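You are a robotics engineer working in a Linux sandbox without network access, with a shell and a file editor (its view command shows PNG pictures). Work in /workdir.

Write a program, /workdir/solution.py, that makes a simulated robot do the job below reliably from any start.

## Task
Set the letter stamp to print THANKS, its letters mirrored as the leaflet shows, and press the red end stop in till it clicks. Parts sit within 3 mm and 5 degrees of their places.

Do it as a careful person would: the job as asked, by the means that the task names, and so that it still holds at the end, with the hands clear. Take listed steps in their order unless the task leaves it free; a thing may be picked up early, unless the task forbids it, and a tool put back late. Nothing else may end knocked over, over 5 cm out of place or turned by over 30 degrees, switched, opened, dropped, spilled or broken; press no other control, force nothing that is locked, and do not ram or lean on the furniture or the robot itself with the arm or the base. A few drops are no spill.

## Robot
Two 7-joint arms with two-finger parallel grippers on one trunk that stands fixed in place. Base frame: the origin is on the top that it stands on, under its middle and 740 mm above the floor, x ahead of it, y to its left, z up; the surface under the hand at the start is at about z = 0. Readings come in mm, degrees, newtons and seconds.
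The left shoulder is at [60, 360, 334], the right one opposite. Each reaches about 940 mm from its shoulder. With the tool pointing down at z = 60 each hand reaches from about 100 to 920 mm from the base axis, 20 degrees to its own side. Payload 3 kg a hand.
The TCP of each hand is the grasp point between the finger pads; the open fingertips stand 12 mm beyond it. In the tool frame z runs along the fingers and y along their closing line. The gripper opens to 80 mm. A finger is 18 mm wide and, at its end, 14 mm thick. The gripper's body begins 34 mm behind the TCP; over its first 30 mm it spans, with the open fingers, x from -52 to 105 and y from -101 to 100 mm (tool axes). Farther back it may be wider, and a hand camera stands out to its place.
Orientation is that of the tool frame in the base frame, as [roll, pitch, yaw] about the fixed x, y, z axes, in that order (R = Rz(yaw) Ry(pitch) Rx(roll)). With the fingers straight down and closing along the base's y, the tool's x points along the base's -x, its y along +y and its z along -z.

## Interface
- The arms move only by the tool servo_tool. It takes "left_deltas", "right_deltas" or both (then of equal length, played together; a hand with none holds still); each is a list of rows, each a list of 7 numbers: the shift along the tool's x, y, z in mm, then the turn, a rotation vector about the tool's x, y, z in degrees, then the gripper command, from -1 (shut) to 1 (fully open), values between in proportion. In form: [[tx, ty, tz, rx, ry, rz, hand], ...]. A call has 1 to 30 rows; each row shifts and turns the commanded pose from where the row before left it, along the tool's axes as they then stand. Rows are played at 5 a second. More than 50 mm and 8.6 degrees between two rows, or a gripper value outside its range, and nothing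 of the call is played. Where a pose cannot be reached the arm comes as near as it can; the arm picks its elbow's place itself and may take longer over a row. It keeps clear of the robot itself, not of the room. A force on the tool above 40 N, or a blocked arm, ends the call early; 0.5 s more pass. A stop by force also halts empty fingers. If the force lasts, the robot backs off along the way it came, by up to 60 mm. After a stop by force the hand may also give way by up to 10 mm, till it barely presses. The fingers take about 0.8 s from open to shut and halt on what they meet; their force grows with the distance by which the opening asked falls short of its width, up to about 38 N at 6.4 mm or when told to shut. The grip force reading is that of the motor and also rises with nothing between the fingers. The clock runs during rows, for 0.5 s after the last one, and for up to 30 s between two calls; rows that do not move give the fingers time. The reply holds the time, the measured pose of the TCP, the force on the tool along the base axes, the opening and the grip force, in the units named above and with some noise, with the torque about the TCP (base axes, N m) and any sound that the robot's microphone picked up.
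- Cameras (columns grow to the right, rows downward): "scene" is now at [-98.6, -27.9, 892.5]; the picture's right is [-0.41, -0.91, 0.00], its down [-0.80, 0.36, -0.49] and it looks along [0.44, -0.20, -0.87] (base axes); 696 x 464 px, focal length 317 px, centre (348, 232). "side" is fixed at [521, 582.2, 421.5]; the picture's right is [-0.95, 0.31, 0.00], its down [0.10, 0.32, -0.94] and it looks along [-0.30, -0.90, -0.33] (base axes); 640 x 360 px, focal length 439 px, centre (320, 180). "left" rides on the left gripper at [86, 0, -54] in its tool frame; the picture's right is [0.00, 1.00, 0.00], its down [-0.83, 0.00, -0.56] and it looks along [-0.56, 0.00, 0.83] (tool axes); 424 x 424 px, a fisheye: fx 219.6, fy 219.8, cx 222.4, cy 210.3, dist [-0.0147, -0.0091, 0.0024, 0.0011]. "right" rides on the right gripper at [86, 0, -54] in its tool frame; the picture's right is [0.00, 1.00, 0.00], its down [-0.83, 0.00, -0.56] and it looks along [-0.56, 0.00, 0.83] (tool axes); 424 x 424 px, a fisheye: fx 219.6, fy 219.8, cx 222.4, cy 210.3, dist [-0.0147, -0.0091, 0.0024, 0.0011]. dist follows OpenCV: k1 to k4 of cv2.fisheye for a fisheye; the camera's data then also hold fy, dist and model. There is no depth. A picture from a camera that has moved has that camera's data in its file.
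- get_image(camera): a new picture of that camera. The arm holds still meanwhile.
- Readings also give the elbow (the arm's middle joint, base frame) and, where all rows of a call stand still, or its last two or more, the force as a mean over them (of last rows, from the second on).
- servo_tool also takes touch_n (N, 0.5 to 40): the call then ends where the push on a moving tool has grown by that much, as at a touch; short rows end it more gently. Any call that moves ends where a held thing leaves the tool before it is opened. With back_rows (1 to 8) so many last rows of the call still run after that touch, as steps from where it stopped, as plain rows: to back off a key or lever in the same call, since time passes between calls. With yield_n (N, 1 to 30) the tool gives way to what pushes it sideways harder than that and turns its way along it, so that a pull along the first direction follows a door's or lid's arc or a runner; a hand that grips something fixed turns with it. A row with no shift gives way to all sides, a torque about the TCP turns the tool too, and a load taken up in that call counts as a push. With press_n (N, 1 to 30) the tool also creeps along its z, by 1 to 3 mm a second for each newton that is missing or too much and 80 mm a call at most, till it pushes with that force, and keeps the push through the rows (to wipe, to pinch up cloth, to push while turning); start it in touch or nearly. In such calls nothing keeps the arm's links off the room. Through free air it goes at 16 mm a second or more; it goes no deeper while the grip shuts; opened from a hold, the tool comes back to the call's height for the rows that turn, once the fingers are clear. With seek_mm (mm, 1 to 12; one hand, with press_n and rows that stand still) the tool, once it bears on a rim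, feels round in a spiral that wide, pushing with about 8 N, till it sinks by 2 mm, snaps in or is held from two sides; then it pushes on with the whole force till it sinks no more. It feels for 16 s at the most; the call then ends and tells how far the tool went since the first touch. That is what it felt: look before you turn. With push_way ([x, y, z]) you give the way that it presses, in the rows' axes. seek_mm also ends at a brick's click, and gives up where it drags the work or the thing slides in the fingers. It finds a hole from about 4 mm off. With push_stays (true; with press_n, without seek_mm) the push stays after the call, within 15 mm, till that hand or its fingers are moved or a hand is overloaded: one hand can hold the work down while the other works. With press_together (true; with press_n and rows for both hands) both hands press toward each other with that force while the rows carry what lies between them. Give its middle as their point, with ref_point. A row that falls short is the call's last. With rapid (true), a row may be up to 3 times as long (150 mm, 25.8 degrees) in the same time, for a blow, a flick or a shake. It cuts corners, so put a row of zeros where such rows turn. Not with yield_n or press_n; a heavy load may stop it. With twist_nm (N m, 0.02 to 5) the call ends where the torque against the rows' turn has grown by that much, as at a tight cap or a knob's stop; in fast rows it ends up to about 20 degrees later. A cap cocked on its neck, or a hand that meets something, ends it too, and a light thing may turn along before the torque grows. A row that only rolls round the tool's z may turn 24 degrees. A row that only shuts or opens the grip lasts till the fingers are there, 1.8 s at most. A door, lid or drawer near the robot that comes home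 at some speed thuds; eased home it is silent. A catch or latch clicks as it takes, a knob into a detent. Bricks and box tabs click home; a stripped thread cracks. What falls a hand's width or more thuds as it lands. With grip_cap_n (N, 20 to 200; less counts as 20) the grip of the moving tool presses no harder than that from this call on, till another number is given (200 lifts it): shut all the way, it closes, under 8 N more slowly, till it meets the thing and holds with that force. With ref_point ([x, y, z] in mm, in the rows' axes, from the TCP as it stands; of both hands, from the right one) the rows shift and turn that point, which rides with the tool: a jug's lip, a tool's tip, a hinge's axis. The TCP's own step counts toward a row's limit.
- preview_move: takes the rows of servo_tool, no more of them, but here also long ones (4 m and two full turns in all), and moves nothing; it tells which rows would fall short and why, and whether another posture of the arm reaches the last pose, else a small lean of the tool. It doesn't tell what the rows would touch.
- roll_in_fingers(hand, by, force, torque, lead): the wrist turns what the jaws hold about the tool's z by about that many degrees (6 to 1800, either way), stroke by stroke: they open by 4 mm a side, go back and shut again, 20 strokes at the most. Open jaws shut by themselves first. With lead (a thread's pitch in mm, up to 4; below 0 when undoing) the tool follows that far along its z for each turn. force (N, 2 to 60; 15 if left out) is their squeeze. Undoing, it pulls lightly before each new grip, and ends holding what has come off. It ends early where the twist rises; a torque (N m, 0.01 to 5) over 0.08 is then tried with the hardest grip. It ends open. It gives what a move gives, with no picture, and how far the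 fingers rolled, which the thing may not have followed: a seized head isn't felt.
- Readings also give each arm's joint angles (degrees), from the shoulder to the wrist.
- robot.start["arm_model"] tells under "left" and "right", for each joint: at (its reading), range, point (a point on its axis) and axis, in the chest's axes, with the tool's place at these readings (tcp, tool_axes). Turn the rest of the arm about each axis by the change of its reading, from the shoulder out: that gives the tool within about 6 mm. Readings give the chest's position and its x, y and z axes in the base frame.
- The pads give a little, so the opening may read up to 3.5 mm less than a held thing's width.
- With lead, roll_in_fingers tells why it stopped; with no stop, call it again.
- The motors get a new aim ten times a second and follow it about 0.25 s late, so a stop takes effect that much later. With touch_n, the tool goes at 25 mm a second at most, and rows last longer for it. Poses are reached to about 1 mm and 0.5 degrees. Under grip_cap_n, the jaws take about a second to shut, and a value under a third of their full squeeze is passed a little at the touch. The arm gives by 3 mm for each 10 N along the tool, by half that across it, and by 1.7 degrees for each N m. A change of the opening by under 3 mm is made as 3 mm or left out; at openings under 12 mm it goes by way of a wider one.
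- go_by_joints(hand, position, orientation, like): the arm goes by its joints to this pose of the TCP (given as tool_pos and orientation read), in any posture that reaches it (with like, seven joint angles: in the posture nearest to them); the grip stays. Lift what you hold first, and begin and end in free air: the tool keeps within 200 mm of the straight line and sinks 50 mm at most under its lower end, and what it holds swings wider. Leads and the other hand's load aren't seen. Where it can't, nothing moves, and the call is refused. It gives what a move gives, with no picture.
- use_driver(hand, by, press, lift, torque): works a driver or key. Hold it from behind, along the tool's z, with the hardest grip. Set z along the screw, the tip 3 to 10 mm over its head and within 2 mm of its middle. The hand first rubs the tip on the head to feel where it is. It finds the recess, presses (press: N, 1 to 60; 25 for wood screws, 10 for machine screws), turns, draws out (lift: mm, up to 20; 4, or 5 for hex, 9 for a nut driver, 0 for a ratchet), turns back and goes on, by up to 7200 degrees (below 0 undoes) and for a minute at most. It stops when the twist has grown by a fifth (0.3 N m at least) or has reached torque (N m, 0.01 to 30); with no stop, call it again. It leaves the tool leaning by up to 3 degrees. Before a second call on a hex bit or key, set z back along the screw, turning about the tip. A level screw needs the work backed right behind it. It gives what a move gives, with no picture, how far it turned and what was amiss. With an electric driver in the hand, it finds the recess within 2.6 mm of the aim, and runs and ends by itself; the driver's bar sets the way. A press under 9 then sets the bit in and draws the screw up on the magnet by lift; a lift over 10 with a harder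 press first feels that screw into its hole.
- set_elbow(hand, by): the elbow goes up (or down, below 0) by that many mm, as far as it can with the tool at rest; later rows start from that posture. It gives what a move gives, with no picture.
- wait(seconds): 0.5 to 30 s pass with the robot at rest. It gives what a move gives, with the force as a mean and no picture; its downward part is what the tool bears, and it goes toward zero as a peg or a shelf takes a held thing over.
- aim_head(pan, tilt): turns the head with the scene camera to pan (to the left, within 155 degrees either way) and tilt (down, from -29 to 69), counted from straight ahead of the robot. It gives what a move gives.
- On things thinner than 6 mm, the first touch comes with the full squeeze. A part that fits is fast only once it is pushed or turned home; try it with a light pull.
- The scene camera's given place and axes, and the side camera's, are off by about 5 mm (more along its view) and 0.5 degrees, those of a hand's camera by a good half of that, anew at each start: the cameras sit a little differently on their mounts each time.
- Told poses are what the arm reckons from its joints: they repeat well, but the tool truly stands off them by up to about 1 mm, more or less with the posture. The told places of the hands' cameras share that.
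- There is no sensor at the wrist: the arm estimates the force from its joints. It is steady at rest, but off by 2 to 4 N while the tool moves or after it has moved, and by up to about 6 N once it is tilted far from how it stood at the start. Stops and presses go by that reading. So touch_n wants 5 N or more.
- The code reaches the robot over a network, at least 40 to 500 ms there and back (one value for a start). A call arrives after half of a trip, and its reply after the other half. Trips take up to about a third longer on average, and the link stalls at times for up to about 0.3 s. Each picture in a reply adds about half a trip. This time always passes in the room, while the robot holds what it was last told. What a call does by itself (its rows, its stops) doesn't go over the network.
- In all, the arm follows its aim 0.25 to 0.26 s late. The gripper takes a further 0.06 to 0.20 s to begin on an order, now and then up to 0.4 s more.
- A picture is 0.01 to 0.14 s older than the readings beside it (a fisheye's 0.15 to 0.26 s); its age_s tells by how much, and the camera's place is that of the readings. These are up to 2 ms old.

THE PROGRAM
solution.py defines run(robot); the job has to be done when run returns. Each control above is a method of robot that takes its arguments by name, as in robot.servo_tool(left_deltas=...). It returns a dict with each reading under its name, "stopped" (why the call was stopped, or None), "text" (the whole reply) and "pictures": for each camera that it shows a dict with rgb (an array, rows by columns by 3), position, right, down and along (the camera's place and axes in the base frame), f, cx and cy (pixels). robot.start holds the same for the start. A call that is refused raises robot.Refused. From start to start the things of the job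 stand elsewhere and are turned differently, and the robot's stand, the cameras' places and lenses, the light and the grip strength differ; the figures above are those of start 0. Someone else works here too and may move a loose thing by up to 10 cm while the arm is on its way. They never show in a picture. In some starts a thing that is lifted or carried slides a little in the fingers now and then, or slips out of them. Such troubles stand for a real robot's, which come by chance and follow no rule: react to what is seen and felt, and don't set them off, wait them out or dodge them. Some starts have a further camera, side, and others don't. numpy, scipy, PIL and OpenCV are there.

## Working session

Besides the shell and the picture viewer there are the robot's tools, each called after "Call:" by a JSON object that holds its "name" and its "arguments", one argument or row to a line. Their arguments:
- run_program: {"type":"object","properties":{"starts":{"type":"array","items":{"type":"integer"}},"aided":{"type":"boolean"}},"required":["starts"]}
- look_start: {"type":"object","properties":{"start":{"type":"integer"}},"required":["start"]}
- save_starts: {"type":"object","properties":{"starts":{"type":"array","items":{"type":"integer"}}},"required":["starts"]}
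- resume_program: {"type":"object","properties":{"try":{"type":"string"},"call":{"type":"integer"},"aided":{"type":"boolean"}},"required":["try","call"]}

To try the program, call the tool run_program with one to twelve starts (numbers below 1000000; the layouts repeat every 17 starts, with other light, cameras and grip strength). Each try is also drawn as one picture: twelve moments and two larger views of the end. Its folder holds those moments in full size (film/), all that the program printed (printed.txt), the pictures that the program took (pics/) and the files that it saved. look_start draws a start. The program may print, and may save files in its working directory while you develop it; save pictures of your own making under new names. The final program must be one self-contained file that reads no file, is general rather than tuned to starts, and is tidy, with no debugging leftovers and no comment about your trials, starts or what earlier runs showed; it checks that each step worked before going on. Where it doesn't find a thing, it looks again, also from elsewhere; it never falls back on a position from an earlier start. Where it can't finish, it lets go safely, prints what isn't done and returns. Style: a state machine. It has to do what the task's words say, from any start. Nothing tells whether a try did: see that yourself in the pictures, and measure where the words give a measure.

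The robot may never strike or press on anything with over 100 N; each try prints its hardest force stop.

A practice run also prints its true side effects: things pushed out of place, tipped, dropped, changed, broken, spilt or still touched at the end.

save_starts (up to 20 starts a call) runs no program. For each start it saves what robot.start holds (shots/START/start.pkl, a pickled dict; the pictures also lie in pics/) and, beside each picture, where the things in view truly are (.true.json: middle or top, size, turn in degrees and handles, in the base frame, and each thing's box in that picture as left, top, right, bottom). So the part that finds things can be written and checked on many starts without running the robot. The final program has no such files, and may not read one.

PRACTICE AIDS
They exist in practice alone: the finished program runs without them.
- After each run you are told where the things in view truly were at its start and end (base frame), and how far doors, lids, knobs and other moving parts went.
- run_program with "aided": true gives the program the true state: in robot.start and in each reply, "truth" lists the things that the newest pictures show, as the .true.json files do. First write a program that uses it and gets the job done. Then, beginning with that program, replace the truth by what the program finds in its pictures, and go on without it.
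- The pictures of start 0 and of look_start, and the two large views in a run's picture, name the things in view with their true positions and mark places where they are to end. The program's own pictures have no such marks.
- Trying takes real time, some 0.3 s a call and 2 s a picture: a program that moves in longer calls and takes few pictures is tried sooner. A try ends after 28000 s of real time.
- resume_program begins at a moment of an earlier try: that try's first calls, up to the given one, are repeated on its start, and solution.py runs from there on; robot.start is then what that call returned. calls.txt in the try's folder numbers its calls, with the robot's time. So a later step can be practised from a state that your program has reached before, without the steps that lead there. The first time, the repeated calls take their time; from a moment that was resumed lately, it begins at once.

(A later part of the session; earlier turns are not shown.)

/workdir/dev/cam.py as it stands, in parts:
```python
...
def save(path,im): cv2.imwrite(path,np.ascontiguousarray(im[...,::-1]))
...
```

```bash
cd /workdir && sed -n 178,215p runs/033_start676/calls.txt; cat dev/t11.py | head -50; cat src/70_plan.py
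```

```text
178 276.2 s servo_tool
179 278.2 s go_by_joints
180 279.1 s go_by_joints
181 280.0 s go_by_joints
182 280.9 s go_by_joints
183 281.6 s servo_tool
184 285.4 s servo_tool
185 286.4 s servo_tool
186 288.8 s servo_tool
187 289.5 s servo_tool
188 289.6 s get_image
189 293.6 s servo_tool
190 296.1 s go_by_joints
191 297.3 s go_by_joints
192 298.1 s servo_tool
193 298.2 s get_image
194 299.8 s servo_tool
195 302.2 s servo_tool
196 303.2 s servo_tool
197 305.3 s servo_tool
198 307.0 s servo_tool
199 308.5 s go_by_joints
200 310.0 s go_by_joints
201 311.6 s go_by_joints
202 312.4 s servo_tool
203 312.4 s get_image
204 314.0 s go_by_joints
205 314.8 s servo_tool
206 314.8 s get_image
207 319.6 s go_by_joints
208 323.2 s go_by_joints
209 324.0 s servo_tool
210 324.0 s get_image
211 326.8 s go_by_joints
212 327.6 s servo_tool
213 327.6 s get_image
214 329.9 s go_by_joints
215 330.6 s servo_tool
exec(open('dev/data.py').read())
import json,time,types
def truth(k):
    T={}
    for f in glob.glob(f'shots/{k}/pics/*.true.json'): T.update({t['name']:t for t in json.load(open(f))['things']})
    if k==10: T['stamp holder']={'centre':[325,-472,41]}
    return T
def scene_of(k):
    T=truth(k); sc=Scene(); sc.bench=sc.stamp=level(*T['stamp holder']['centre'][:2],-90)
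    lf=T['stamp leaflet']; sc.leaflet=level(*lf['centre'][:2],lf['yaw'])@shift(0,-96)
    for n,t in T.items():
        if 'block' in n: sc.parts[n[7].upper()].pose=level(*t['centre'][:2],t['yaw'],12)
        if 'stop' in n: sc.parts[STOP].pose=level(*t['centre'][:2],t['yaw'],8)@shift(-5)@turn('y',-90)
    if sc.parts['E'].pose is None: sc.parts['E'].pose=sc.bench@level(-210,10,-6,12)
    if sc.parts[STOP].pose is None: sc.parts[STOP].pose=sc.bench@level(-110,-110,-6,8)@turn('y',-90)
    return sc
def fake(sc):
    arms={s:types.SimpleNamespace(joints=PARKED,side=s,shuns=lambda t:False) for s in SIDES}
    return types.SimpleNamespace(scene=sc,arms=arms,working=arms['left'])
def desc(pl): return f' {pl.part.name[0]}:{pl.side[0]}{tilt_of(pl.pick.tool):.0f}'+('*' if pl.rest is not None else '')+('n' if pl.pick.opening<pl.grip.width+10 else '')+('^' if abs(pl.pick.hover[2,3]-pl.pick.tool[2,3]-100)>1 else '')
if __name__=='__main__':
  for k in map(int,sys.argv[1:]):
    sc=scene_of(k); H=fake(sc); arms=H.arms; active='left'; line=f'{k}:'; t0=time.time()
    for n in [*WORD,STOP]:
        p=sc.parts[n]
        if p.pose is None: line+=f' {n[0]}?'; continue
        for step in range(5):
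            pl=plan_for(H,p)
            if pl is None: line+=f' {n[0]}:NONE'; break
            line+=desc(pl)
            arms[active].joints=PARKED; active=pl.side; arms[active].joints=pl.put.posture; H.working=arms[active]
            if pl.rest is None: break
            pl.part.pose=pl.rest
        p.pose=sc.stamp@p.place(); sc.row.append(p)
    pl=Planner(H,p).pressing(); line+=' P'+(desc(pl)+f'h{heading_of(inverse(sc.stamp)@pl.pick.tool):.0f}' if pl else 'NONE')
    print(line,f'{time.time()-t0:.0f}s',flush=True)
# ---------------------------------------------------------------- planning

# hold: the tool's pose in the part's frame. width: of the part between the fingers.
Grip = namedtuple("Grip", "hold width cost")
# pose: the part's, as it is picked. rest: its pose on the table afterwards; None for the slot.
Plan = namedtuple("Plan", "part pose side grip pick put rest")

PAD_CLEARANCE = 2.0
EASY_REACH = 780.0  # from a shoulder to the table
SHIFTING_TILTS = (0, 10, 20, 30, 40, 53, -18, -32)
CRAMPED_LEANS = lattice(span(-45, 60, 7.5), (0, -6, 6, -11, 11, -15, 15))  # tilt, way off middle
TURN_OVER_TILTS = ((48, -32), (-32, 48))
LOW_LIFT = 45.0  # takes a part clear of the others, on the table or in the slot


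class Station(namedtuple("Station", "tool opening hover posture cost")):
    """A tool pose at a part, the fingers' opening, a clear pose above and the posture there."""

    @property
    def low(self):
        return between(self.tool, self.hover, min(1, LOW_LIFT / apart(self.tool, self.hover)[0]))


def padded_at(point, heading, tilt):
    """The tool pose that has the middle of the pads at a point."""
    return shift(*point) @ downward(heading, tilt) @ shift(*-PAD_MIDDLE)


def pad_reach(tilt):
    """How far a pad stands out from its middle, sideways and downward."""
    return carry(turn("y", tilt), PAD_CORNERS - PAD_MIDDLE).max(0)[[0, 2]]


def setting_grips(part):
    """Grips that leave the pads above the rim and clear of the neighbour as a part is set."""
    if part.name == STOP:
        options = [(0, tilt, abs(tilt - 72)) for tilt in (62, 72, 80, 90)]
    else:
        options = [(heading, tilt, 5 * abs(tilt) - 3 * min(tilt, 0))
                   for heading in (0, 180) for tilt in (0, 12, 24, 36, -12, -24)]
    for heading, tilt, cost in options:
        sideways, down = pad_reach(tilt)
        x = min(0, part.width / 2 - PAD_CLEARANCE - sideways)
        z = 7 if part.name == STOP else RIM - SLOT_FLOOR - HALF_HEIGHT + PAD_CLEARANCE + down
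        yield Grip(padded_at((x, 0, z), heading, tilt), 2 * HALF_DEPTH, cost)


def pressing_grips():
    """Poses in which the shut fingers' lowest edge bears on the stop, clear of the last letter."""
    options = [(0, 0, -4, 0), (180, 0, -4, 0), (0, 35, -4, 150), (0, 55, -4, 200), (0, 72, -4, 250)]
    options += [(heading, tilt, -9, 300) for heading in (90, -90) for tilt in (0, 20, -20)]
    wide, _, long = PAD_CORNERS.max(0)
    for heading, tilt, x, cost in options:
        hold = (shift(x, 0, HALF_HEIGHT) @ downward(heading, tilt)
                @ shift(np.sign(tilt) * wide, 0, -long))
        yield Grip(hold, 2 * HALF_DEPTH, cost)


def shifting_grips(part, pose, cramped=False):
    """Grips to move a part on the table, or to turn it over toward a better rest.

    Each comes with the hand's tilt at letting go and with the tilt at which the part would rest.
    For a cramped place they are more finely graded, and take the part high up and off its middle.
    """
    centre, yaw = pose[:3, 3], level_axis(pose)
    floor = carry(pose, part.corners)[:, 2].min()
    floor = RIM if SLOT_FLOOR - 3 < floor < RIM else floor
    top = carry(pose, part.body.corners())[:, 2].max()
    needed = part.turns_needed(pose)
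    leans = CRAMPED_LEANS if cramped else lattice(SHIFTING_TILTS, [0])
    for step in range(0, 360, 5 if cramped else 15):
        heading, skew = yaw + step, abs((step + 45) % 90 - 45)
        frame = level(*centre[:2], heading)
        width = 2 * np.abs(carry(inverse(frame) @ pose, part.corners)[:, 1]).max()
        for tilt, aside in leans:
            height = max(top - 4 * (not cramped), floor + PAD_CLEARANCE + pad_reach(tilt)[1])
            tool = padded_at(carry(frame, (aside, 0, height)), heading, tilt)
            cost = 5000 * (needed > 0) + abs(tilt) + (40 + skew) * (skew > 0 or width > 30)
            yield Grip(inverse(pose) @ tool, width, cost + (6 + skew / 3) * abs(aside)), tilt, tilt
        for tilt, last in TURN_OVER_TILTS if skew == 0 and width < 31 else ():
            way = np.sign(last - tilt)
            turned = part.resting(downward(0, tilt + 90 * way) @ inverse(downward(heading, tilt))
                                  @ pose)
            if part.turns_needed(turned) < needed:
                aside = way * max(0, PAD_CLEARANCE + 1 + pad_reach(last)[1] - turned[2, 3])
                height = max(centre[2], floor + PAD_CLEARANCE + pad_reach(tilt)[1])
                tool = padded_at(carry(frame, (aside, 0, height)), heading, tilt)
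                yield Grip(inverse(pose) @ tool, width, 0), last, tilt + 90 * way


class Planner:
    """Chooses the arm, the grip and the poses that take one part nearer to its place."""

    CHANGE_OF_ARM = 80
    # Ways up from a part, as (toward the camera's side, up), in the order of preference.
    WAYS_UP = ((0, 100), (0, 65), (-50, 75), (50, 75), (0, 40), (-60, 45), (60, 45))

    def __init__(self, hands, part, absent=None, more=()):
        self.scene, self.arms, self.part = hands.scene, hands.arms, part
        self.sides = sorted(SIDES, key=lambda side: side != hands.working.side)
        self.near = {side: hands.arms[side].joints for side in SIDES}
        obstacles = self.scene.obstacles(without=(part, absent)) + list(more)
        self.spaces = {side: Space(side, obstacles, PARKED) for side in SIDES}

    def station(self, side, pose, grip, near, leeway=0.0):
        """How an arm comes to a grip on the part in a pose, or None if it cannot.

        With leeway, as for a small change to a plan, the hand may come that much nearer to things.
        """
        space, tool = self.spaces[side], pose @ grip.hold
        in_slot, lenient = self.scene.in_slot(pose), leeway > 0
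        for play in (11, 6):
            points = HAND_SKIN if in_slot else hand_points(grip.width + play)
            room = space.hand_room(tool, points)[0] + leeway
            if room > 0:
                break
        if (room <= 0 or carry(tool, points)[:, 2].min() < 1
                or not space.posture([tool], near, lenient)):
            return None
        load = carry(inverse(grip.hold), self.part.bounds.skin(8))
        forward = np.cross((0, 0, 1), tool[:3, 1])
        for rank, (out, up) in enumerate([(0, LOW_LIFT)] if in_slot else self.WAYS_UP):
            tools = [shift(*share * (out * forward + (0, 0, up))) @ tool
                     for share in (1, 0.75, 0.5, 0.25)]
            rooms = space.hand_room(tools, np.vstack([points, load]) if out else points) + leeway
            found = (rooms.min() > 0 and rooms[0] > 5
                     and not any(map(self.arms[side].shuns, (tool, tools[0])))
                     and space.posture([*tools[::2], tool], near, lenient))
            if found:
                cost = found[1] + 25 * rank + 12 * max(0, 4 - room) + 15 * (11 - play)
                return Station(tool, grip.width + play, tools[0], found[0], cost)
        return None

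    @property
    def goal(self):
        return self.scene.stamp @ self.part.place() if self.part.home is None else self.part.home

    def last_grips(self):
        """The arms and grips that can put the part in its place, each after its cost."""
        grips = setting_grips(self.part)
        if self.part.home is not None:
            grips = [grip for grip, *_ in shifting_grips(self.part, self.goal) if grip.width < 30]
        options = [(grip.cost + self.CHANGE_OF_ARM * rank, side, grip)
                   for grip in grips for rank, side in enumerate(self.sides)
                   if self.station(side, self.goal, grip, self.near[side])]
        return sorted(options, key=lambda option: option[0])

    def direct(self, pose, any_will_do=False):
        """The cheapest plan that brings the part to its place with one grip, from a pose."""
        if self.part.turns_needed(pose):
            return None
        best, least = None, np.inf
        for (cost, side, grip), twin in itertools.product(self.last_grips, self.part.twins):
            if best and (any_will_do or cost + 100 > least):
                break
            pick = self.station(side, pose @ twin, grip, self.near[side])
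            put = pick and self.station(side, self.goal, grip, pick.posture)
            if put and cost + pick.cost + put.cost < least:
                best = Plan(self.part, pose @ twin, side, grip, pick, put, self.part.home)
                least = cost + pick.cost + put.cost
        return best

    def free_spots(self, side, start, count=10):
        """Roomy spots on the table, near a point, the stamp and an arm, best first."""
        points = carry(self.scene.bench, lattice(span(-280, 280, 20), span(-220, 200, 20), [12]))
        room = np.min([box.distance(points) for box in self.spaces[side].all_boxes], 0)
        from_start, from_stamp, from_arm = (np.linalg.norm(points - point, axis=1) for point in (
            start, self.scene.bench[:3, 3], SHOULDER[side]))
        cost = (0.4 * from_start + 0.6 * from_stamp + 4 * np.maximum(from_arm - EASY_REACH, 0)
                - 3 * np.minimum(room, 90))
        spots = []
        for k in np.argsort(cost):
            if room[k] > 35 and all(np.linalg.norm(points[k] - spot) > 55 for spot in spots):
                spots.append(points[k])
        return spots[:count]

    def places(self, side, grip, tilt, resting_tilt, start, near):
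        """Stations at which a held part can be set down, each with how it will then rest."""
        back = inverse(grip.hold)
        for x, y, _ in self.free_spots(side, start):
            found = []
            for heading in range(0, 360, 30):
                leaning, rest = (downward(heading, angle) @ back for angle in (tilt, resting_tilt))
                leaning[:2, 3] = rest[:2, 3] = x, y
                put = self.station(side, self.part.resting(leaning), grip, near)
                found += [(put, self.part.resting(rest))] if put else []
            yield from sorted(found, key=lambda option: option[0].cost)

    def leads_on(self, rest):
        """Whether the part could be set, or turned over further, from a pose."""
        if not self.part.turns_needed(rest):
            return self.direct(rest, any_will_do=True) is not None
        return any(self.station(side, rest, grip, PARKED) for side in self.sides
                   for grip, tilt, resting_tilt in shifting_grips(self.part, rest)
                   if tilt != resting_tilt)

    def picks(self, grips):
        """Where either arm can take the part, in the order of the grips' costs."""
        for grip, *tilts in sorted(grips, key=lambda option: option[0].cost):
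            for rank, side in enumerate(self.sides):
                pick = self.station(side, self.part.pose, grip, self.near[side])
                if pick:
                    yield grip.cost + pick.cost + self.CHANGE_OF_ARM * rank, side, grip, tilts, pick

    def can_pick(self):
        return any(self.picks(shifting_grips(self.part, self.part.pose)))

    def pressing(self):
        """The cheapest plan that brings the fingertips down on the stop."""
        options = self.picks((grip, 0, 0) for grip in pressing_grips())
        for _, side, grip, _, pick in sorted(options, key=lambda option: option[0]):
            return Plan(self.part, self.part.pose, side, grip, pick, pick, None)
        return None

    def by_way_of_table(self, away_from=None, cramped=False):
        """A plan that sets the part down where, or how, it can be gripped better."""
        pose = self.part.pose
        options = itertools.islice(self.picks(shifting_grips(self.part, pose, cramped)),
                                   60 if cramped else 6)
        for _, side, grip, tilts, pick in sorted(options, key=lambda option: option[0])[:6]:
            plans = (Plan(self.part, pose, side, grip, pick, put, rest)
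                     for put, rest in self.places(side, grip, *tilts, pose[:3, 3], pick.posture)
                     if away_from is None or np.linalg.norm(rest[:3, 3] - away_from) > 130)
            tried = []
            for plan in itertools.islice(plans, 30):
                if self.leads_on(plan.rest):
                    return plan
                tried.append(plan)
            if tried and tilts[0] != tilts[1]:  # turning it over is a gain in itself
                return tried[0]
        return None

    def off_the_holder(self, pose):
        """A plan that takes a part, which lies anyhow near a pose, with the fingers wide apart."""
        for tilt, side, heading in itertools.product((0, 15, 30), self.sides, (0, 180)):
            z = PAD_CLEARANCE + pad_reach(tilt)[1] - HALF_HEIGHT
            grip = Grip(padded_at((0, 0, z), heading, tilt), 50, 0)
            pick = self.station(side, pose, grip, self.near[side])
            places = pick and self.places(side, grip, tilt, tilt, pose[:3, 3], pick.posture)
            for put, rest in places or ():
                return Plan(self.part, pose, side, grip, pick, put, rest)
        return None

    def plan(self):
        return self.direct(self.part.pose) or self.by_way_of_table()


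def plan_for(hands, part):
    """A plan for a part, or else for another one that has to be moved first.

    That is one which the growing row would put out of reach, or one that hems the part in.
    """
    scene = hands.scene
    others = [other for other in scene.on_table() if other is not part and other in scene.wanted]
    for other in others:
        if not Planner(hands, other, more=scene.row_before(other)).can_pick():
            plan = Planner(hands, other).by_way_of_table()
            if plan:
                return plan
    plan = Planner(hands, part).plan()
    for other in sorted(others, key=lambda other: apart(other.pose, part.pose)[0])[:3]:
        if plan is None and Planner(hands, part, absent=other).plan():
            plan = Planner(hands, other).by_way_of_table(away_from=part.pose[:3, 3])
    return plan or Planner(hands, part).by_way_of_table(cramped=True)
```

```bash
cd /workdir && python3 - <<'E'
from PIL import Image, ImageDraw
d='runs/033_start676/pics/'
names=['222_left','228_left','239_left','275_left','338_left','396_right']
W=Image.new('RGB',(1696//4*3*3//2,424*3))
W=Image.new('RGB',(3*600,2*600))
for i,n in enumerate(names):
    im=Image.open(d+n+'.png').resize((600,600),Image.LANCZOS); ImageDraw.Draw(im).text((4,4),n,fill='yellow'); W.paste(im,((i%3)*600,(i//3)*600))
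W.save('/tmp/d.png')
E
```

```text
(no output)
```

View /tmp/d.png

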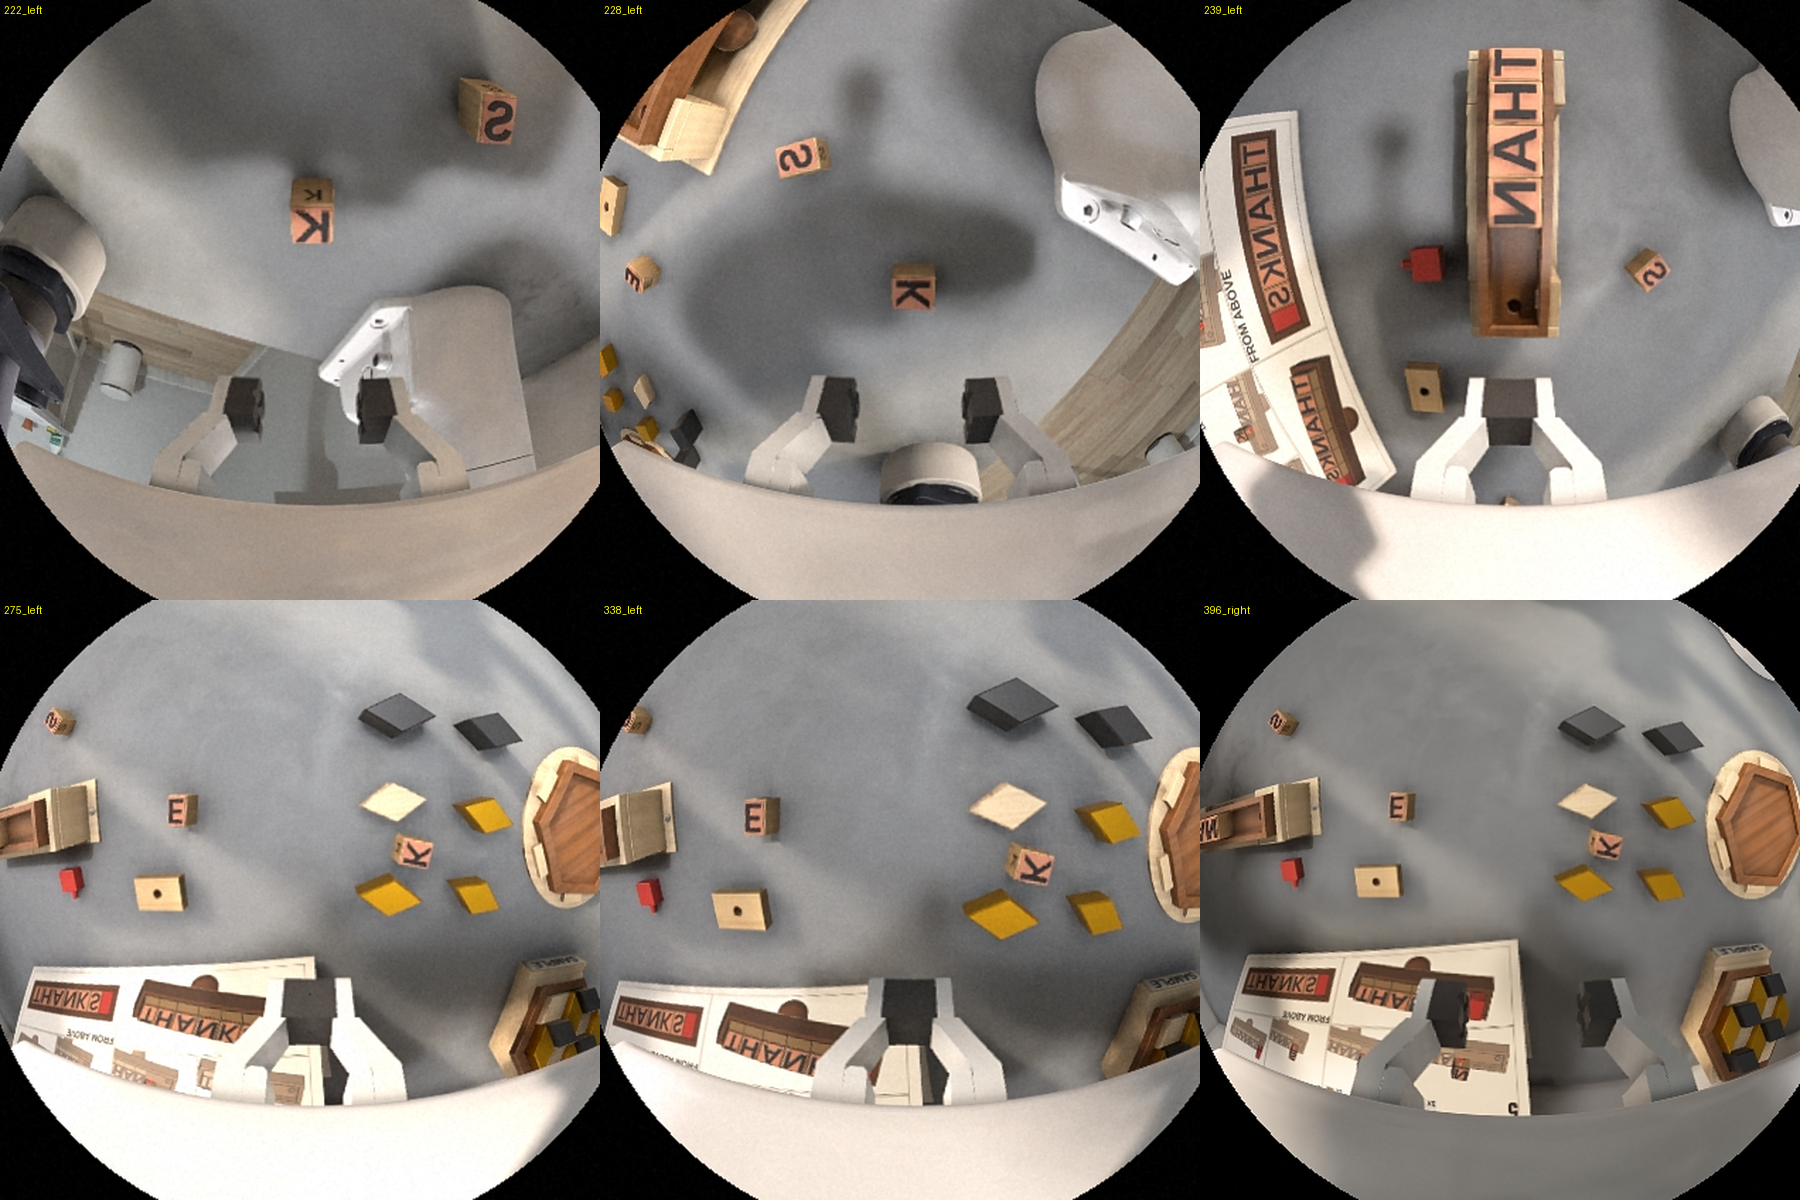

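```bash
cd /workdir && grep -l "grip_cap" -r dev src runs/*/solution.py 2>/dev/null | head; cat dev/t55.py; python3 dev/t55.py 2>&1 | tail -90 | cut -c1-170
```

```text
import glob,re,numpy as np
rows=[]
for f in sorted(glob.glob('runs/*/trace.txt')):
    L=open(f).read().split('\n'); name=None; state=None; prev=None
    for i,l in enumerate(L):
        m=re.match(r'  plan (.+?) (left|right) (stage|slot) tilt (-?\d+) \[(.*?)\]',l)
        if m: name=m[1]; tilt=int(m[4])
        if re.match(r'[A-Z_]+ cpu',l): state=l.split()[0]
        p=re.match(r'   #\d+ t(\d+) [lr] \[(.*?)\]',l)
        if p and 'left the tool' in l:
            pos=np.array(p[2].split(),float); end=None
            for k in L[i:]:
                m=re.match(r'  plan (.+?) (left|right) (stage|slot) tilt (-?\d+) \[(.*?)\] (\S+) up \[(.*?)\]',k)
                if m and m[1]==name and float(m[5].split()[2])<30: end=np.array(m[5].split(),float); up=float(m[7].split()[2]); break
            if end is not None: rows.append((state+('/servo' if 'in row' in l else '/joint'),name[0],tilt,pos[2],np.linalg.norm((pos-prev)[:2]),np.linalg.norm((end-pos)[:2]),up,f[5:-10]))
        if p: prev=np.array(p[2].split(),float)
for r in sorted(rows,key=lambda r:(r[0],r[3])): print('%-15s %s t%4d z%4.0f moved%4.0f scatter%4.0f up%2.0f %s'%r)
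CARRY/joint     N t  30 z  74 moved  22 scatter  43 up 0 030_start630
CARRY/joint     H t -32 z  75 moved  20 scatter  94 up 0 030_start316
CARRY/joint     K t  48 z  80 moved   0 scatter 162 up 0 030_start503
CARRY/joint     T t   0 z  81 moved  20 scatter  36 up 0 011_start316
CARRY/joint     K t  24 z  85 moved  54 scatter  96 up-1 030_start503
CARRY/joint     H t  12 z  92 moved  14 scatter  41 up 0 030_start316
CARRY/joint     A t   0 z  92 moved  49 scatter  91 up-1 019_start503
CARRY/joint     T t   0 z  95 moved  85 scatter  51 up 0 011_start316
CARRY/joint     H t  12 z  97 moved  54 scatter  48 up 0 023_start571
CARRY/joint     S t  10 z  99 moved  49 scatter 111 up 0 024_start588
CARRY/joint     e t -10 z 112 moved  11 scatter 106 up 0 027_start630
CARRY/joint     T t   0 z 112 moved  50 scatter  82 up-1 030_start409
CARRY/joint     T t   0 z 116 moved  19 scatter  64 up 0 011_start316
CARRY/joint     S t  36 z 117 moved  40 scatter 153 up 0 018_start409
CARRY/joint     K t -32 z 117 moved   1 scatter 201 up 0 027_start630
CARRY/joint     K t  36 z 118 moved  31 scatter  50 up 0 030_start571
CARRY/joint     T t  10 z 120 moved  53 scatter  22 up 0 011_start316
CARRY/joint     K t -18 z 120 moved  37 scatter 122 up 0 022_start520
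CARRY/joint     A t  48 z 120 moved  69 scatter  19 up 0 011_start316
CARRY/joint     A t  48 z 122 moved  19 scatter 155 up 0 011_start316
CARRY/joint     A t   0 z 123 moved   1 scatter  24 up 0 011_start316
CARRY/joint     A t -18 z 124 moved  16 scatter   7 up 1 011_start314
CARRY/joint     T t   0 z 126 moved  37 scatter  16 up 1 019_start500
CARRY/joint     S t   0 z 128 moved  16 scatter  84 up 0 018_start409
CARRY/joint     K t  36 z 130 moved  78 scatter  58 up 0 023_start503
CARRY/joint     N t  24 z 130 moved  97 scatter  82 up 0 011_start315
CARRY/joint     K t  36 z 134 moved  64 scatter 165 up 0 011_start316
CARRY/joint     H t  12 z 138 moved   0 scatter  57 up 0 019_start503
CARRY/joint     K t  12 z 152 moved  49 scatter 117 up 1 019_start500
CARRY/joint     H t   0 z 162 moved  86 scatter 159 up 1 011_start314
CARRY/joint     S t  36 z 170 moved  25 scatter 187 up 0 017_start409
CARRY/joint     A t   0 z 175 moved  22 scatter 127 up 0 030_start503
CARRY/joint     A t  24 z 178 moved   0 scatter 242 up 0 029_start630
CARRY/joint     H t  40 z 189 moved  45 scatter 121 up 0 030_start649
CARRY/joint     S t  24 z 219 moved  27 scatter  58 up 0 030_start316
CARRY/joint     A t   0 z 231 moved   0 scatter 132 up 0 029_start571
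CARRY/joint     A t   0 z 251 moved  23 scatter  46 up 0 011_start316
CARRY/servo     S t   0 z  66 moved   3 scatter   4 up 1 029_start503
CARRY/servo     e t -10 z 104 moved  43 scatter  46 up 0 029_start503
CARRY/servo     e t   0 z 105 moved  57 scatter  28 up 0 029_start571
CARRY/servo     e t   0 z 106 moved  34 scatter 100 up 0 029_start571
CARRY/servo     e t -10 z 117 moved  64 scatter  50 up 0 029_start503
CARRY/servo     A t -32 z 120 moved   2 scatter   8 up 0 029_start571
CARRY/servo     S t -32 z 124 moved  13 scatter 212 up 0 029_start409
CARRY/servo     H t  30 z 124 moved  26 scatter  56 up 0 029_start649
CARRY/servo     N t  36 z 131 moved  27 scatter  78 up 0 029_start554
CARRY/servo     A t   0 z 132 moved 102 scatter 123 up 0 029_start630
CARRY/servo     K t  36 z 135 moved  57 scatter  28 up 0 029_start554
CARRY/servo     S t   0 z 146 moved  26 scatter 130 up 0 029_start409
CARRY/servo     S t   0 z 150 moved  82 scatter 124 up 0 029_start409
CARRY/servo     A t  30 z 155 moved  27 scatter  91 up 0 029_start571
CARRY/servo     H t  20 z 174 moved   4 scatter 168 up 0 023_start571
CARRY/servo     e t   0 z 176 moved  55 scatter  17 up 0 029_start571
CARRY/servo     A t  24 z 177 moved  42 scatter  53 up 0 029_start630
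CARRY/servo     S t  36 z 202 moved  14 scatter 150 up 0 029_start409
GRIP/servo      e t -18 z  56 moved   0 scatter   8 up 0 023_start537
GRIP/servo      S t -32 z  62 moved   1 scatter   5 up 0 030_start316
GRIP/servo      H t  40 z  63 moved  26 scatter  17 up 1 011_start200
GRIP/servo      e t -10 z  70 moved  37 scatter  38 up-1 029_start316
GRIP/servo      H t  36 z  72 moved   1 scatter   5 up 1 022_start540
GRIP/servo      A t  48 z  77 moved   1 scatter  26 up 0 019_start510
GRIP/servo      S t  48 z  78 moved   1 scatter   8 up 0 029_start409
GRIP/servo      H t  30 z  80 moved   0 scatter   9 up 0 017_start409
GRIP/servo      e t  30 z  83 moved   1 scatter  11 up 0 029_start503
GRIP/servo      A t -32 z  85 moved   0 scatter  11 up 0 029_start571
GRIP/servo      H t -32 z  86 moved   0 scatter  29 up-1 017_start409
GRIP/servo      N t  24 z  90 moved   1 scatter   8 up 1 023_start571
GRIP/servo      S t  36 z  91 moved  41 scatter  25 up 1 029_start409
GRIP/servo      H t  10 z  99 moved   1 scatter  66 up-1 017_start409
GRIP/servo      A t -18 z 108 moved   1 scatter  54 up 0 029_start630
GRIP/servo      H t -12 z 111 moved   1 scatter  23 up 0 017_start408
GRIP/servo      e t -10 z 115 moved   0 scatter  68 up 0 029_start571
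GRIP/servo      H t  36 z 116 moved   1 scatter  29 up 0 019_start503
GRIP/servo      A t -32 z 117 moved   1 scatter  56 up 0 022_start554
GRIP/servo      S t  48 z 117 moved   1 scatter  17 up 0 029_start409
GRIP/servo      A t  12 z 118 moved   1 scatter   2 up 1 018_start409
GRIP/servo      K t  10 z 125 moved   1 scatter  20 up 1 017_start409
GRIP/servo      S t -12 z 126 moved   0 scatter   5 up 1 019_start510
GRIP/servo      H t -12 z 127 moved   1 scatter  11 up 1 029_start649
GRIP/servo      A t  24 z 127 moved   1 scatter  15 up 1 022_start554
GRIP/servo      A t  24 z 128 moved   1 scatter 145 up 0 022_start554
GRIP/servo      T t  36 z 129 moved   0 scatter 260 up 1 029_start316
SET_DOWN/servo  H t  10 z  42 moved   1 scatter  10 up 1 029_start630
SET_DOWN/servo  N t   0 z  44 moved   0 scatter  11 up 1 019_start510
SET_DOWN/servo  H t   0 z  54 moved   0 scatter   2 up 1 027_start630
SET_DOWN/servo  N t  20 z  55 moved   1 scatter  41 up 0 017_start408
SET_DOWN/servo  K t  10 z  56 moved   1 scatter 106 up 0 027_start630
SET_DOWN/servo  N t   0 z  57 moved   1 scatter  15 up-1 017_start408
SET_DOWN/servo  A t  10 z  74 moved   1 scatter  67 up-1 019_start510
SET_DOWN/servo  A t  30 z  78 moved   1 scatter   1 up 0 022_start554
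```

```bash
cd /workdir && sed -n 160,300p src/45_find.py; sed -n 100,144p src/10_geometry.py; sed -n 128,176p src/30_robot.py
```

```text
def level_shifts(reach, step):
    return lattice(span(-reach, reach, step), span(-reach, reach, step), [0])


def recognise(view, guesses, shifts, blockers=(), by_face=True):
    """Compare the picture with drawings of parts in poses near one another, each at many shifts.

    A block is told by its face or by its shape, the stop by its shape. Returns the best match
    for each guess, best first; the score is the correlation.
    """
    is_stop = guesses[0][0].name == STOP
    by_face = by_face and not is_stop
    middle = np.mean([carry(pose, (0, 0, TYPE_FOOT * by_face)) for _, pose in guesses], 0)
    image, draw = ((view.evened(middle), draw_face) if by_face else
                   (view.crimson if is_stop else view.hue, draw_shape))
    way = unit(middle - view.eye)
    right = unit(np.cross(view.camera[:3, 1], way))
    steps = np.linspace(-1, 1, 41) * (18 if by_face else 27)
    grid = middle + lattice(steps, steps) @ [right, np.cross(way, right)]
    values = view.sample(view.pixels(grid + shifts[:, None]), image)
    values -= values.mean(1, keepdims=True)
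    seen = view.shows(grid, blockers) if by_face else view.shows(farther(view.eye, grid), blockers)
    blur = 1.1 * np.linalg.norm(middle - view.eye) / view.focal[0] / (steps[1] - steps[0])
    drawings, masks, shares = [], [], []
    for part, pose in guesses:
        back = inverse(pose)
        drawing, mask = draw(part, carry(back, view.eye), carry(back, grid))
        needed = mask if by_face else drawing != 0
        shares.append(seen[needed].sum() / max(60, needed.sum()))
        drawing = cv2.GaussianBlur(np.float32(drawing).reshape(41, 41), (0, 0), blur).ravel()
        mask = mask & seen
        drawings.append((drawing - drawing[mask].sum() / max(1, mask.sum())) * mask)
        masks.append(mask)
    drawings, masks = np.float32(drawings).T, np.float32(masks).T
    spread = values ** 2 @ masks - (values @ masks) ** 2 / np.maximum(masks.sum(0), 1)
    scores = values @ drawings / np.sqrt(np.maximum(spread, 0) * (drawings ** 2).sum(0) + 1)
    scores *= np.clip(np.array(shares) / 0.75, 0, 1)
    matches = [Match(float(column.max()), part, shift(*shifts[column.argmax()]) @ pose)
               for (part, pose), column in zip(guesses, scores.T)]
    return sorted(matches, key=lambda match: -match.score)


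def part_edges(part, eye):
    """The edges that a part shows to an eye, which is given in its own frame."""
    edges = silhouette(part.body, eye, LESS_RED if part.name == STOP else ANYTHING)
    beside = edges[:, 0] + edges[:, 2]
    if part.name == STOP:
        edges[:, 0] -= 0.2 * edges[:, 2]  # they are rounded
        return edges[~part.extra.moved(np.eye(4), 1.0).hides(eye, 2 * beside - eye)]
    edges = [edges[edges[:, 0, 2] < WOOD_TOP - 1]]
    seam = outline(part.body.corners()[[1, 5, 7, 3]], (0, 0, 1), LESS_YELLOW, 1.5)
    shown = (unit(eye - seam[:, 0]) * seam[:, 2]).sum(1) > 0.25
    seam[:, 2] = 0, 0, 1
    edges.append(seam[shown])
    if unit(eye - (0, 0, TYPE_FACE))[2] > 0.25:
        letter = np.concatenate([outline(np.insert(ring, 2, TYPE_FACE, 1), (0, 0, 1), LIGHTER, 1.2)
                                 for ring in GLYPHS[part.name]])
        letter[((eye - letter[:, 0]) * letter[:, 2]).sum(1) > 0, 0, 2] = TYPE_FOOT
        edges.append(letter[draw_face(part, eye, letter[:, 0] + 1.2 * letter[:, 2])[0]])
    return np.concatenate(edges)


def fit_part(view, part, pose, axes, slack, reaches, blockers=()):
    """Fit a part's pose to the picture's edges, moving it along and about `axes` by `slack`.

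    Also tells the share of its edges that agree.
    """
    pivot = axes.copy()
    pivot[:3, 3] = pose[:3, 3]
    edges = carry_edges(pose, part_edges(part, carry(inverse(pose), view.eye)))
    edges = edges[view.shows(edges[:, 0], blockers)]
    fitted, share = view.fit(pivot, carry_edges(inverse(pivot), edges), slack, reaches)
    return fitted @ inverse(pivot) @ pose, share


def refine(view, match, axes, slack, blockers=(), by_face=True):
    """A match fitted to the picture's edges and scored anew."""
    pixel = np.linalg.norm(match.pose[:3, 3] - view.eye) / view.focal[0]
    reaches = (np.clip(1.6 / pixel, 1.5, 3.5), 2, 1.5, 1.5)
    pose, _ = fit_part(view, match.part, match.pose, axes, slack, reaches, blockers)
    return recognise(view, [(match.part, pose)], np.zeros((1, 3)), blockers, by_face)[0]


def facing(view, match):
    """Where a fallen block's letter faces: to the side that has a rosy strip, or else down."""
    top = carry(match.pose, match.part.body.corners())[:, 2].max()
    sides = [level(*match.pose[:2, 3], level_axis(match.pose) + yaw, top)
             for yaw in range(0, 360, 90)]
    lines = lattice(span(9, 17, 1), span(-7, 7, 1), [0]).reshape(9, -1, 3)
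    red, green, blue = np.transpose([view.sample(view.pixels(carry(side, lines))).mean(1)
                                     for side in sides])
    rosy = (red - green - 0.8 * np.abs(green - blue)).max(0) / red.max()
    return sides[rosy.argmax()][:3, 0] if rosy.max() > np.sort(rosy)[-2] + 0.015 else (0, 0, -1)


def find_fallen(view, part, spot, blockers):
    """The best match for a part that lies on a side or upside down at a spot."""
    guesses = [(part, part.resting(level(*spot[:2], yaw) @ rest))
               for rest in FALLEN for yaw in range(0, 360, 10)]
    matches = recognise(view, guesses, level_shifts(9, 1.5), blockers, by_face=False)
    if part.name != STOP:
        way = facing(view, matches[0])
        matches = [match for match in matches if match.pose[:3, 2] @ way > 0.95]
    return max((refine(view, match, np.eye(4), ON_LEVEL, blockers, by_face=False)
                for match in matches[:4]), key=lambda match: match.score)


def find_on_holder(view, stamp, blockers):
    """The middle of a patch on the holder that is not of its brown, in the stamp's frame."""
    xs, ys = span(-82, 82, 2), span(-18, 18, 2)
    points = carry(stamp, lattice(xs, ys, [RIM])).reshape(len(xs), len(ys), 3)
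    pixels = view.pixels(points)
    red, green, blue = np.log(view.sample(pixels) + 10).transpose(2, 0, 1)
    on_rim = np.abs(ys) > 15
    brown = (red - green) / np.median((red - green)[:, on_rim])
    wooden = (brown < 0.8) & (green - blue > 0.8 * (red - green))
    lighter = green > np.median(green[:, on_rim]) + 0.2
    odd = wooden | lighter | (brown < 0.45) | (view.sample(pixels, view.crimson) > 0.8)
    patch = cv2.morphologyEx(np.float32(odd & view.shows(points, blockers)), cv2.MORPH_CLOSE,
                             np.ones((5, 5)))
    patch = cv2.GaussianBlur(patch, (0, 0), 4, borderType=cv2.BORDER_CONSTANT)
    if patch.max() < 0.43:
        return None
    point = points[patch > 0.8 * patch.max()].mean(0)
    return carry(inverse(stamp), point + (view.eye - point) * TYPE_FOOT / (view.eye[2] - RIM))


def find_hold(view, part, tool, hold):
    """The tool's pose in the frame of the part that it holds, allowing for a slide; or None."""
    expected = tool @ inverse(hold)
    here = shift(*expected[:3, 3])
    fits = [fit_part(view, part, shift(*tool[:3, :3] @ slide) @ here @ spin(tool[:3, 1] * angle)
                     @ inverse(here) @ expected, tool, (2, 0.3, 2, 0.5, 1, 0.5), (5, 3, 1.5, 1.5))
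            for angle in (0, -9, 9) for slide in lattice((0, -4, 4), [0], (0, -4, 4, 8))]
    pose, share = max(fits, key=lambda fit: fit[1] - np.dot(apart(fit[0], expected), (0.015, 0.03)))
    return inverse(pose) @ tool if share > 0.6 else None


class Box:
    """A box given by its extents in `frame`, swollen by `pad` all round."""

    def __init__(self, x, y, z, frame=np.eye(4), pad=0.0):
        low, high = np.array([x, y, z], float).T
        self.pose = frame @ shift(*(low + high) / 2)
        self.back = inverse(self.pose)
        self.half = (high - low) / 2
        self.pad = pad

    def moved(self, pose, pad=None):
        extents = np.outer(self.half, [-1, 1])
        return Box(*extents, pose @ self.pose, self.pad if pad is None else pad)

    def corners(self):
        return carry(self.pose, lattice(*np.outer(self.half, [-1, 1])))

    def skin(self, step):
        points = lattice(*(span(-h, h, step) for h in self.half))
        return carry(self.pose, points[np.isclose(np.abs(points), self.half).any(1)])

    def distance(self, points):
        beyond = np.abs(carry(self.back, points)) - self.half
        outside = np.linalg.norm(np.maximum(beyond, 0), axis=-1)
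        return outside + np.minimum(beyond.max(-1), 0) - self.pad

    def hides(self, eye, points):
        """Which points the box hides from `eye`."""
        start = carry(self.back, eye)
        way = carry(self.back, points) - start + 1e-9
        reach = (self.half + self.pad) * np.sign(way)
        enter, leave = ((-reach - start) / way).max(-1), ((reach - start) / way).min(-1)
        return (enter < leave) & (enter < 1) & (leave > 0)


class Drum(namedtuple("Drum", "x y radius top")):
    """An upright cylinder that stands on the table."""

    def distance(self, points):
        aside = np.hypot(points[..., 0] - self.x, points[..., 1] - self.y) - self.radius
        above = points[..., 2] - self.top
        outside = np.hypot(np.maximum(aside, 0), np.maximum(above, 0))
        return outside + np.minimum(np.maximum(aside, above), 0)


          for solid in (Drum(x, y, 108, 154), Drum(x, y, 80, z),
                        Box((x - 155, x), (y - 95, y + 95), (0, 90), pad=8))]
# No hand goes round behind the mast, or far back or up, where no camera has looked.
STAND += [Box((-3000, -40), (-10, 10), (0, 3000)), Box((-3000, -400), (-3000, 3000), (0, 3000)),
          Box((-3000, 3000), (-3000, 3000), (1100, 3000))]


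class Space:
    """Tells where one arm is free to be."""

    LINK_MARGIN = 8.0

    def __init__(self, side, boxes, other_joints):
        self.side = side
        self.other_arm = arm_balls(SIDES[side == "left"], other_joints) + [0, 0, 0, 15]
        self.boxes = list(boxes)
        self.all_boxes = self.boxes + STAND

    def hand_room(self, tools, points):
        """How far points of the hand stay from all that stands on the table, for each pose."""
        tools = np.asarray(tools).reshape(-1, 4, 4)
        middle = (points.min(0) + points.max(0)) / 2
        radius = np.linalg.norm(points - middle, axis=1).max()
        centres = tools[:, :3, :3] @ middle + tools[:, :3, 3]
        placed = points @ tools[:, :3, :3].transpose(0, 2, 1) + tools[:, None, :3, 3]
        room = np.full(len(tools), 30.0)
        for box in self.all_boxes:
            near = box.distance(centres) - radius < room
            if near.any():
                room[near] = np.minimum(room[near], box.distance(placed[near]).min(1))
        return room

    def arm_room(self, joints):
        """How far the links stay from everything and from each other, for each posture."""
        balls = arm_balls(self.side, joints)

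        def gaps(a, b):
            length = np.linalg.norm(a[..., :, None, :3] - b[..., None, :, :3], axis=-1)
            return (length - a[..., :, None, 3] - b[..., None, :, 3]).min((-1, -2))

        room = [gaps(balls, self.other_arm), gaps(balls[:, 19:], balls[:, :6]),
                gaps(balls[:, HAND], balls[:, :17]),
                (balls[:, FOREARM, 2] - balls[:, FOREARM, 3]).min(1)]
        links, forearm = balls[:, LINKS_ONLY], balls[:, FOREARM]
        room += [(box.distance(links[..., :3]) - links[..., 3]).min(1) for box in self.boxes]
        from_stand = [(solid.distance(forearm[..., :3]) - forearm[..., 3]).min(1)
                      for solid in STAND]
        return np.minimum(np.min(room, 0) - self.LINK_MARGIN, np.min(from_stand, 0))
```

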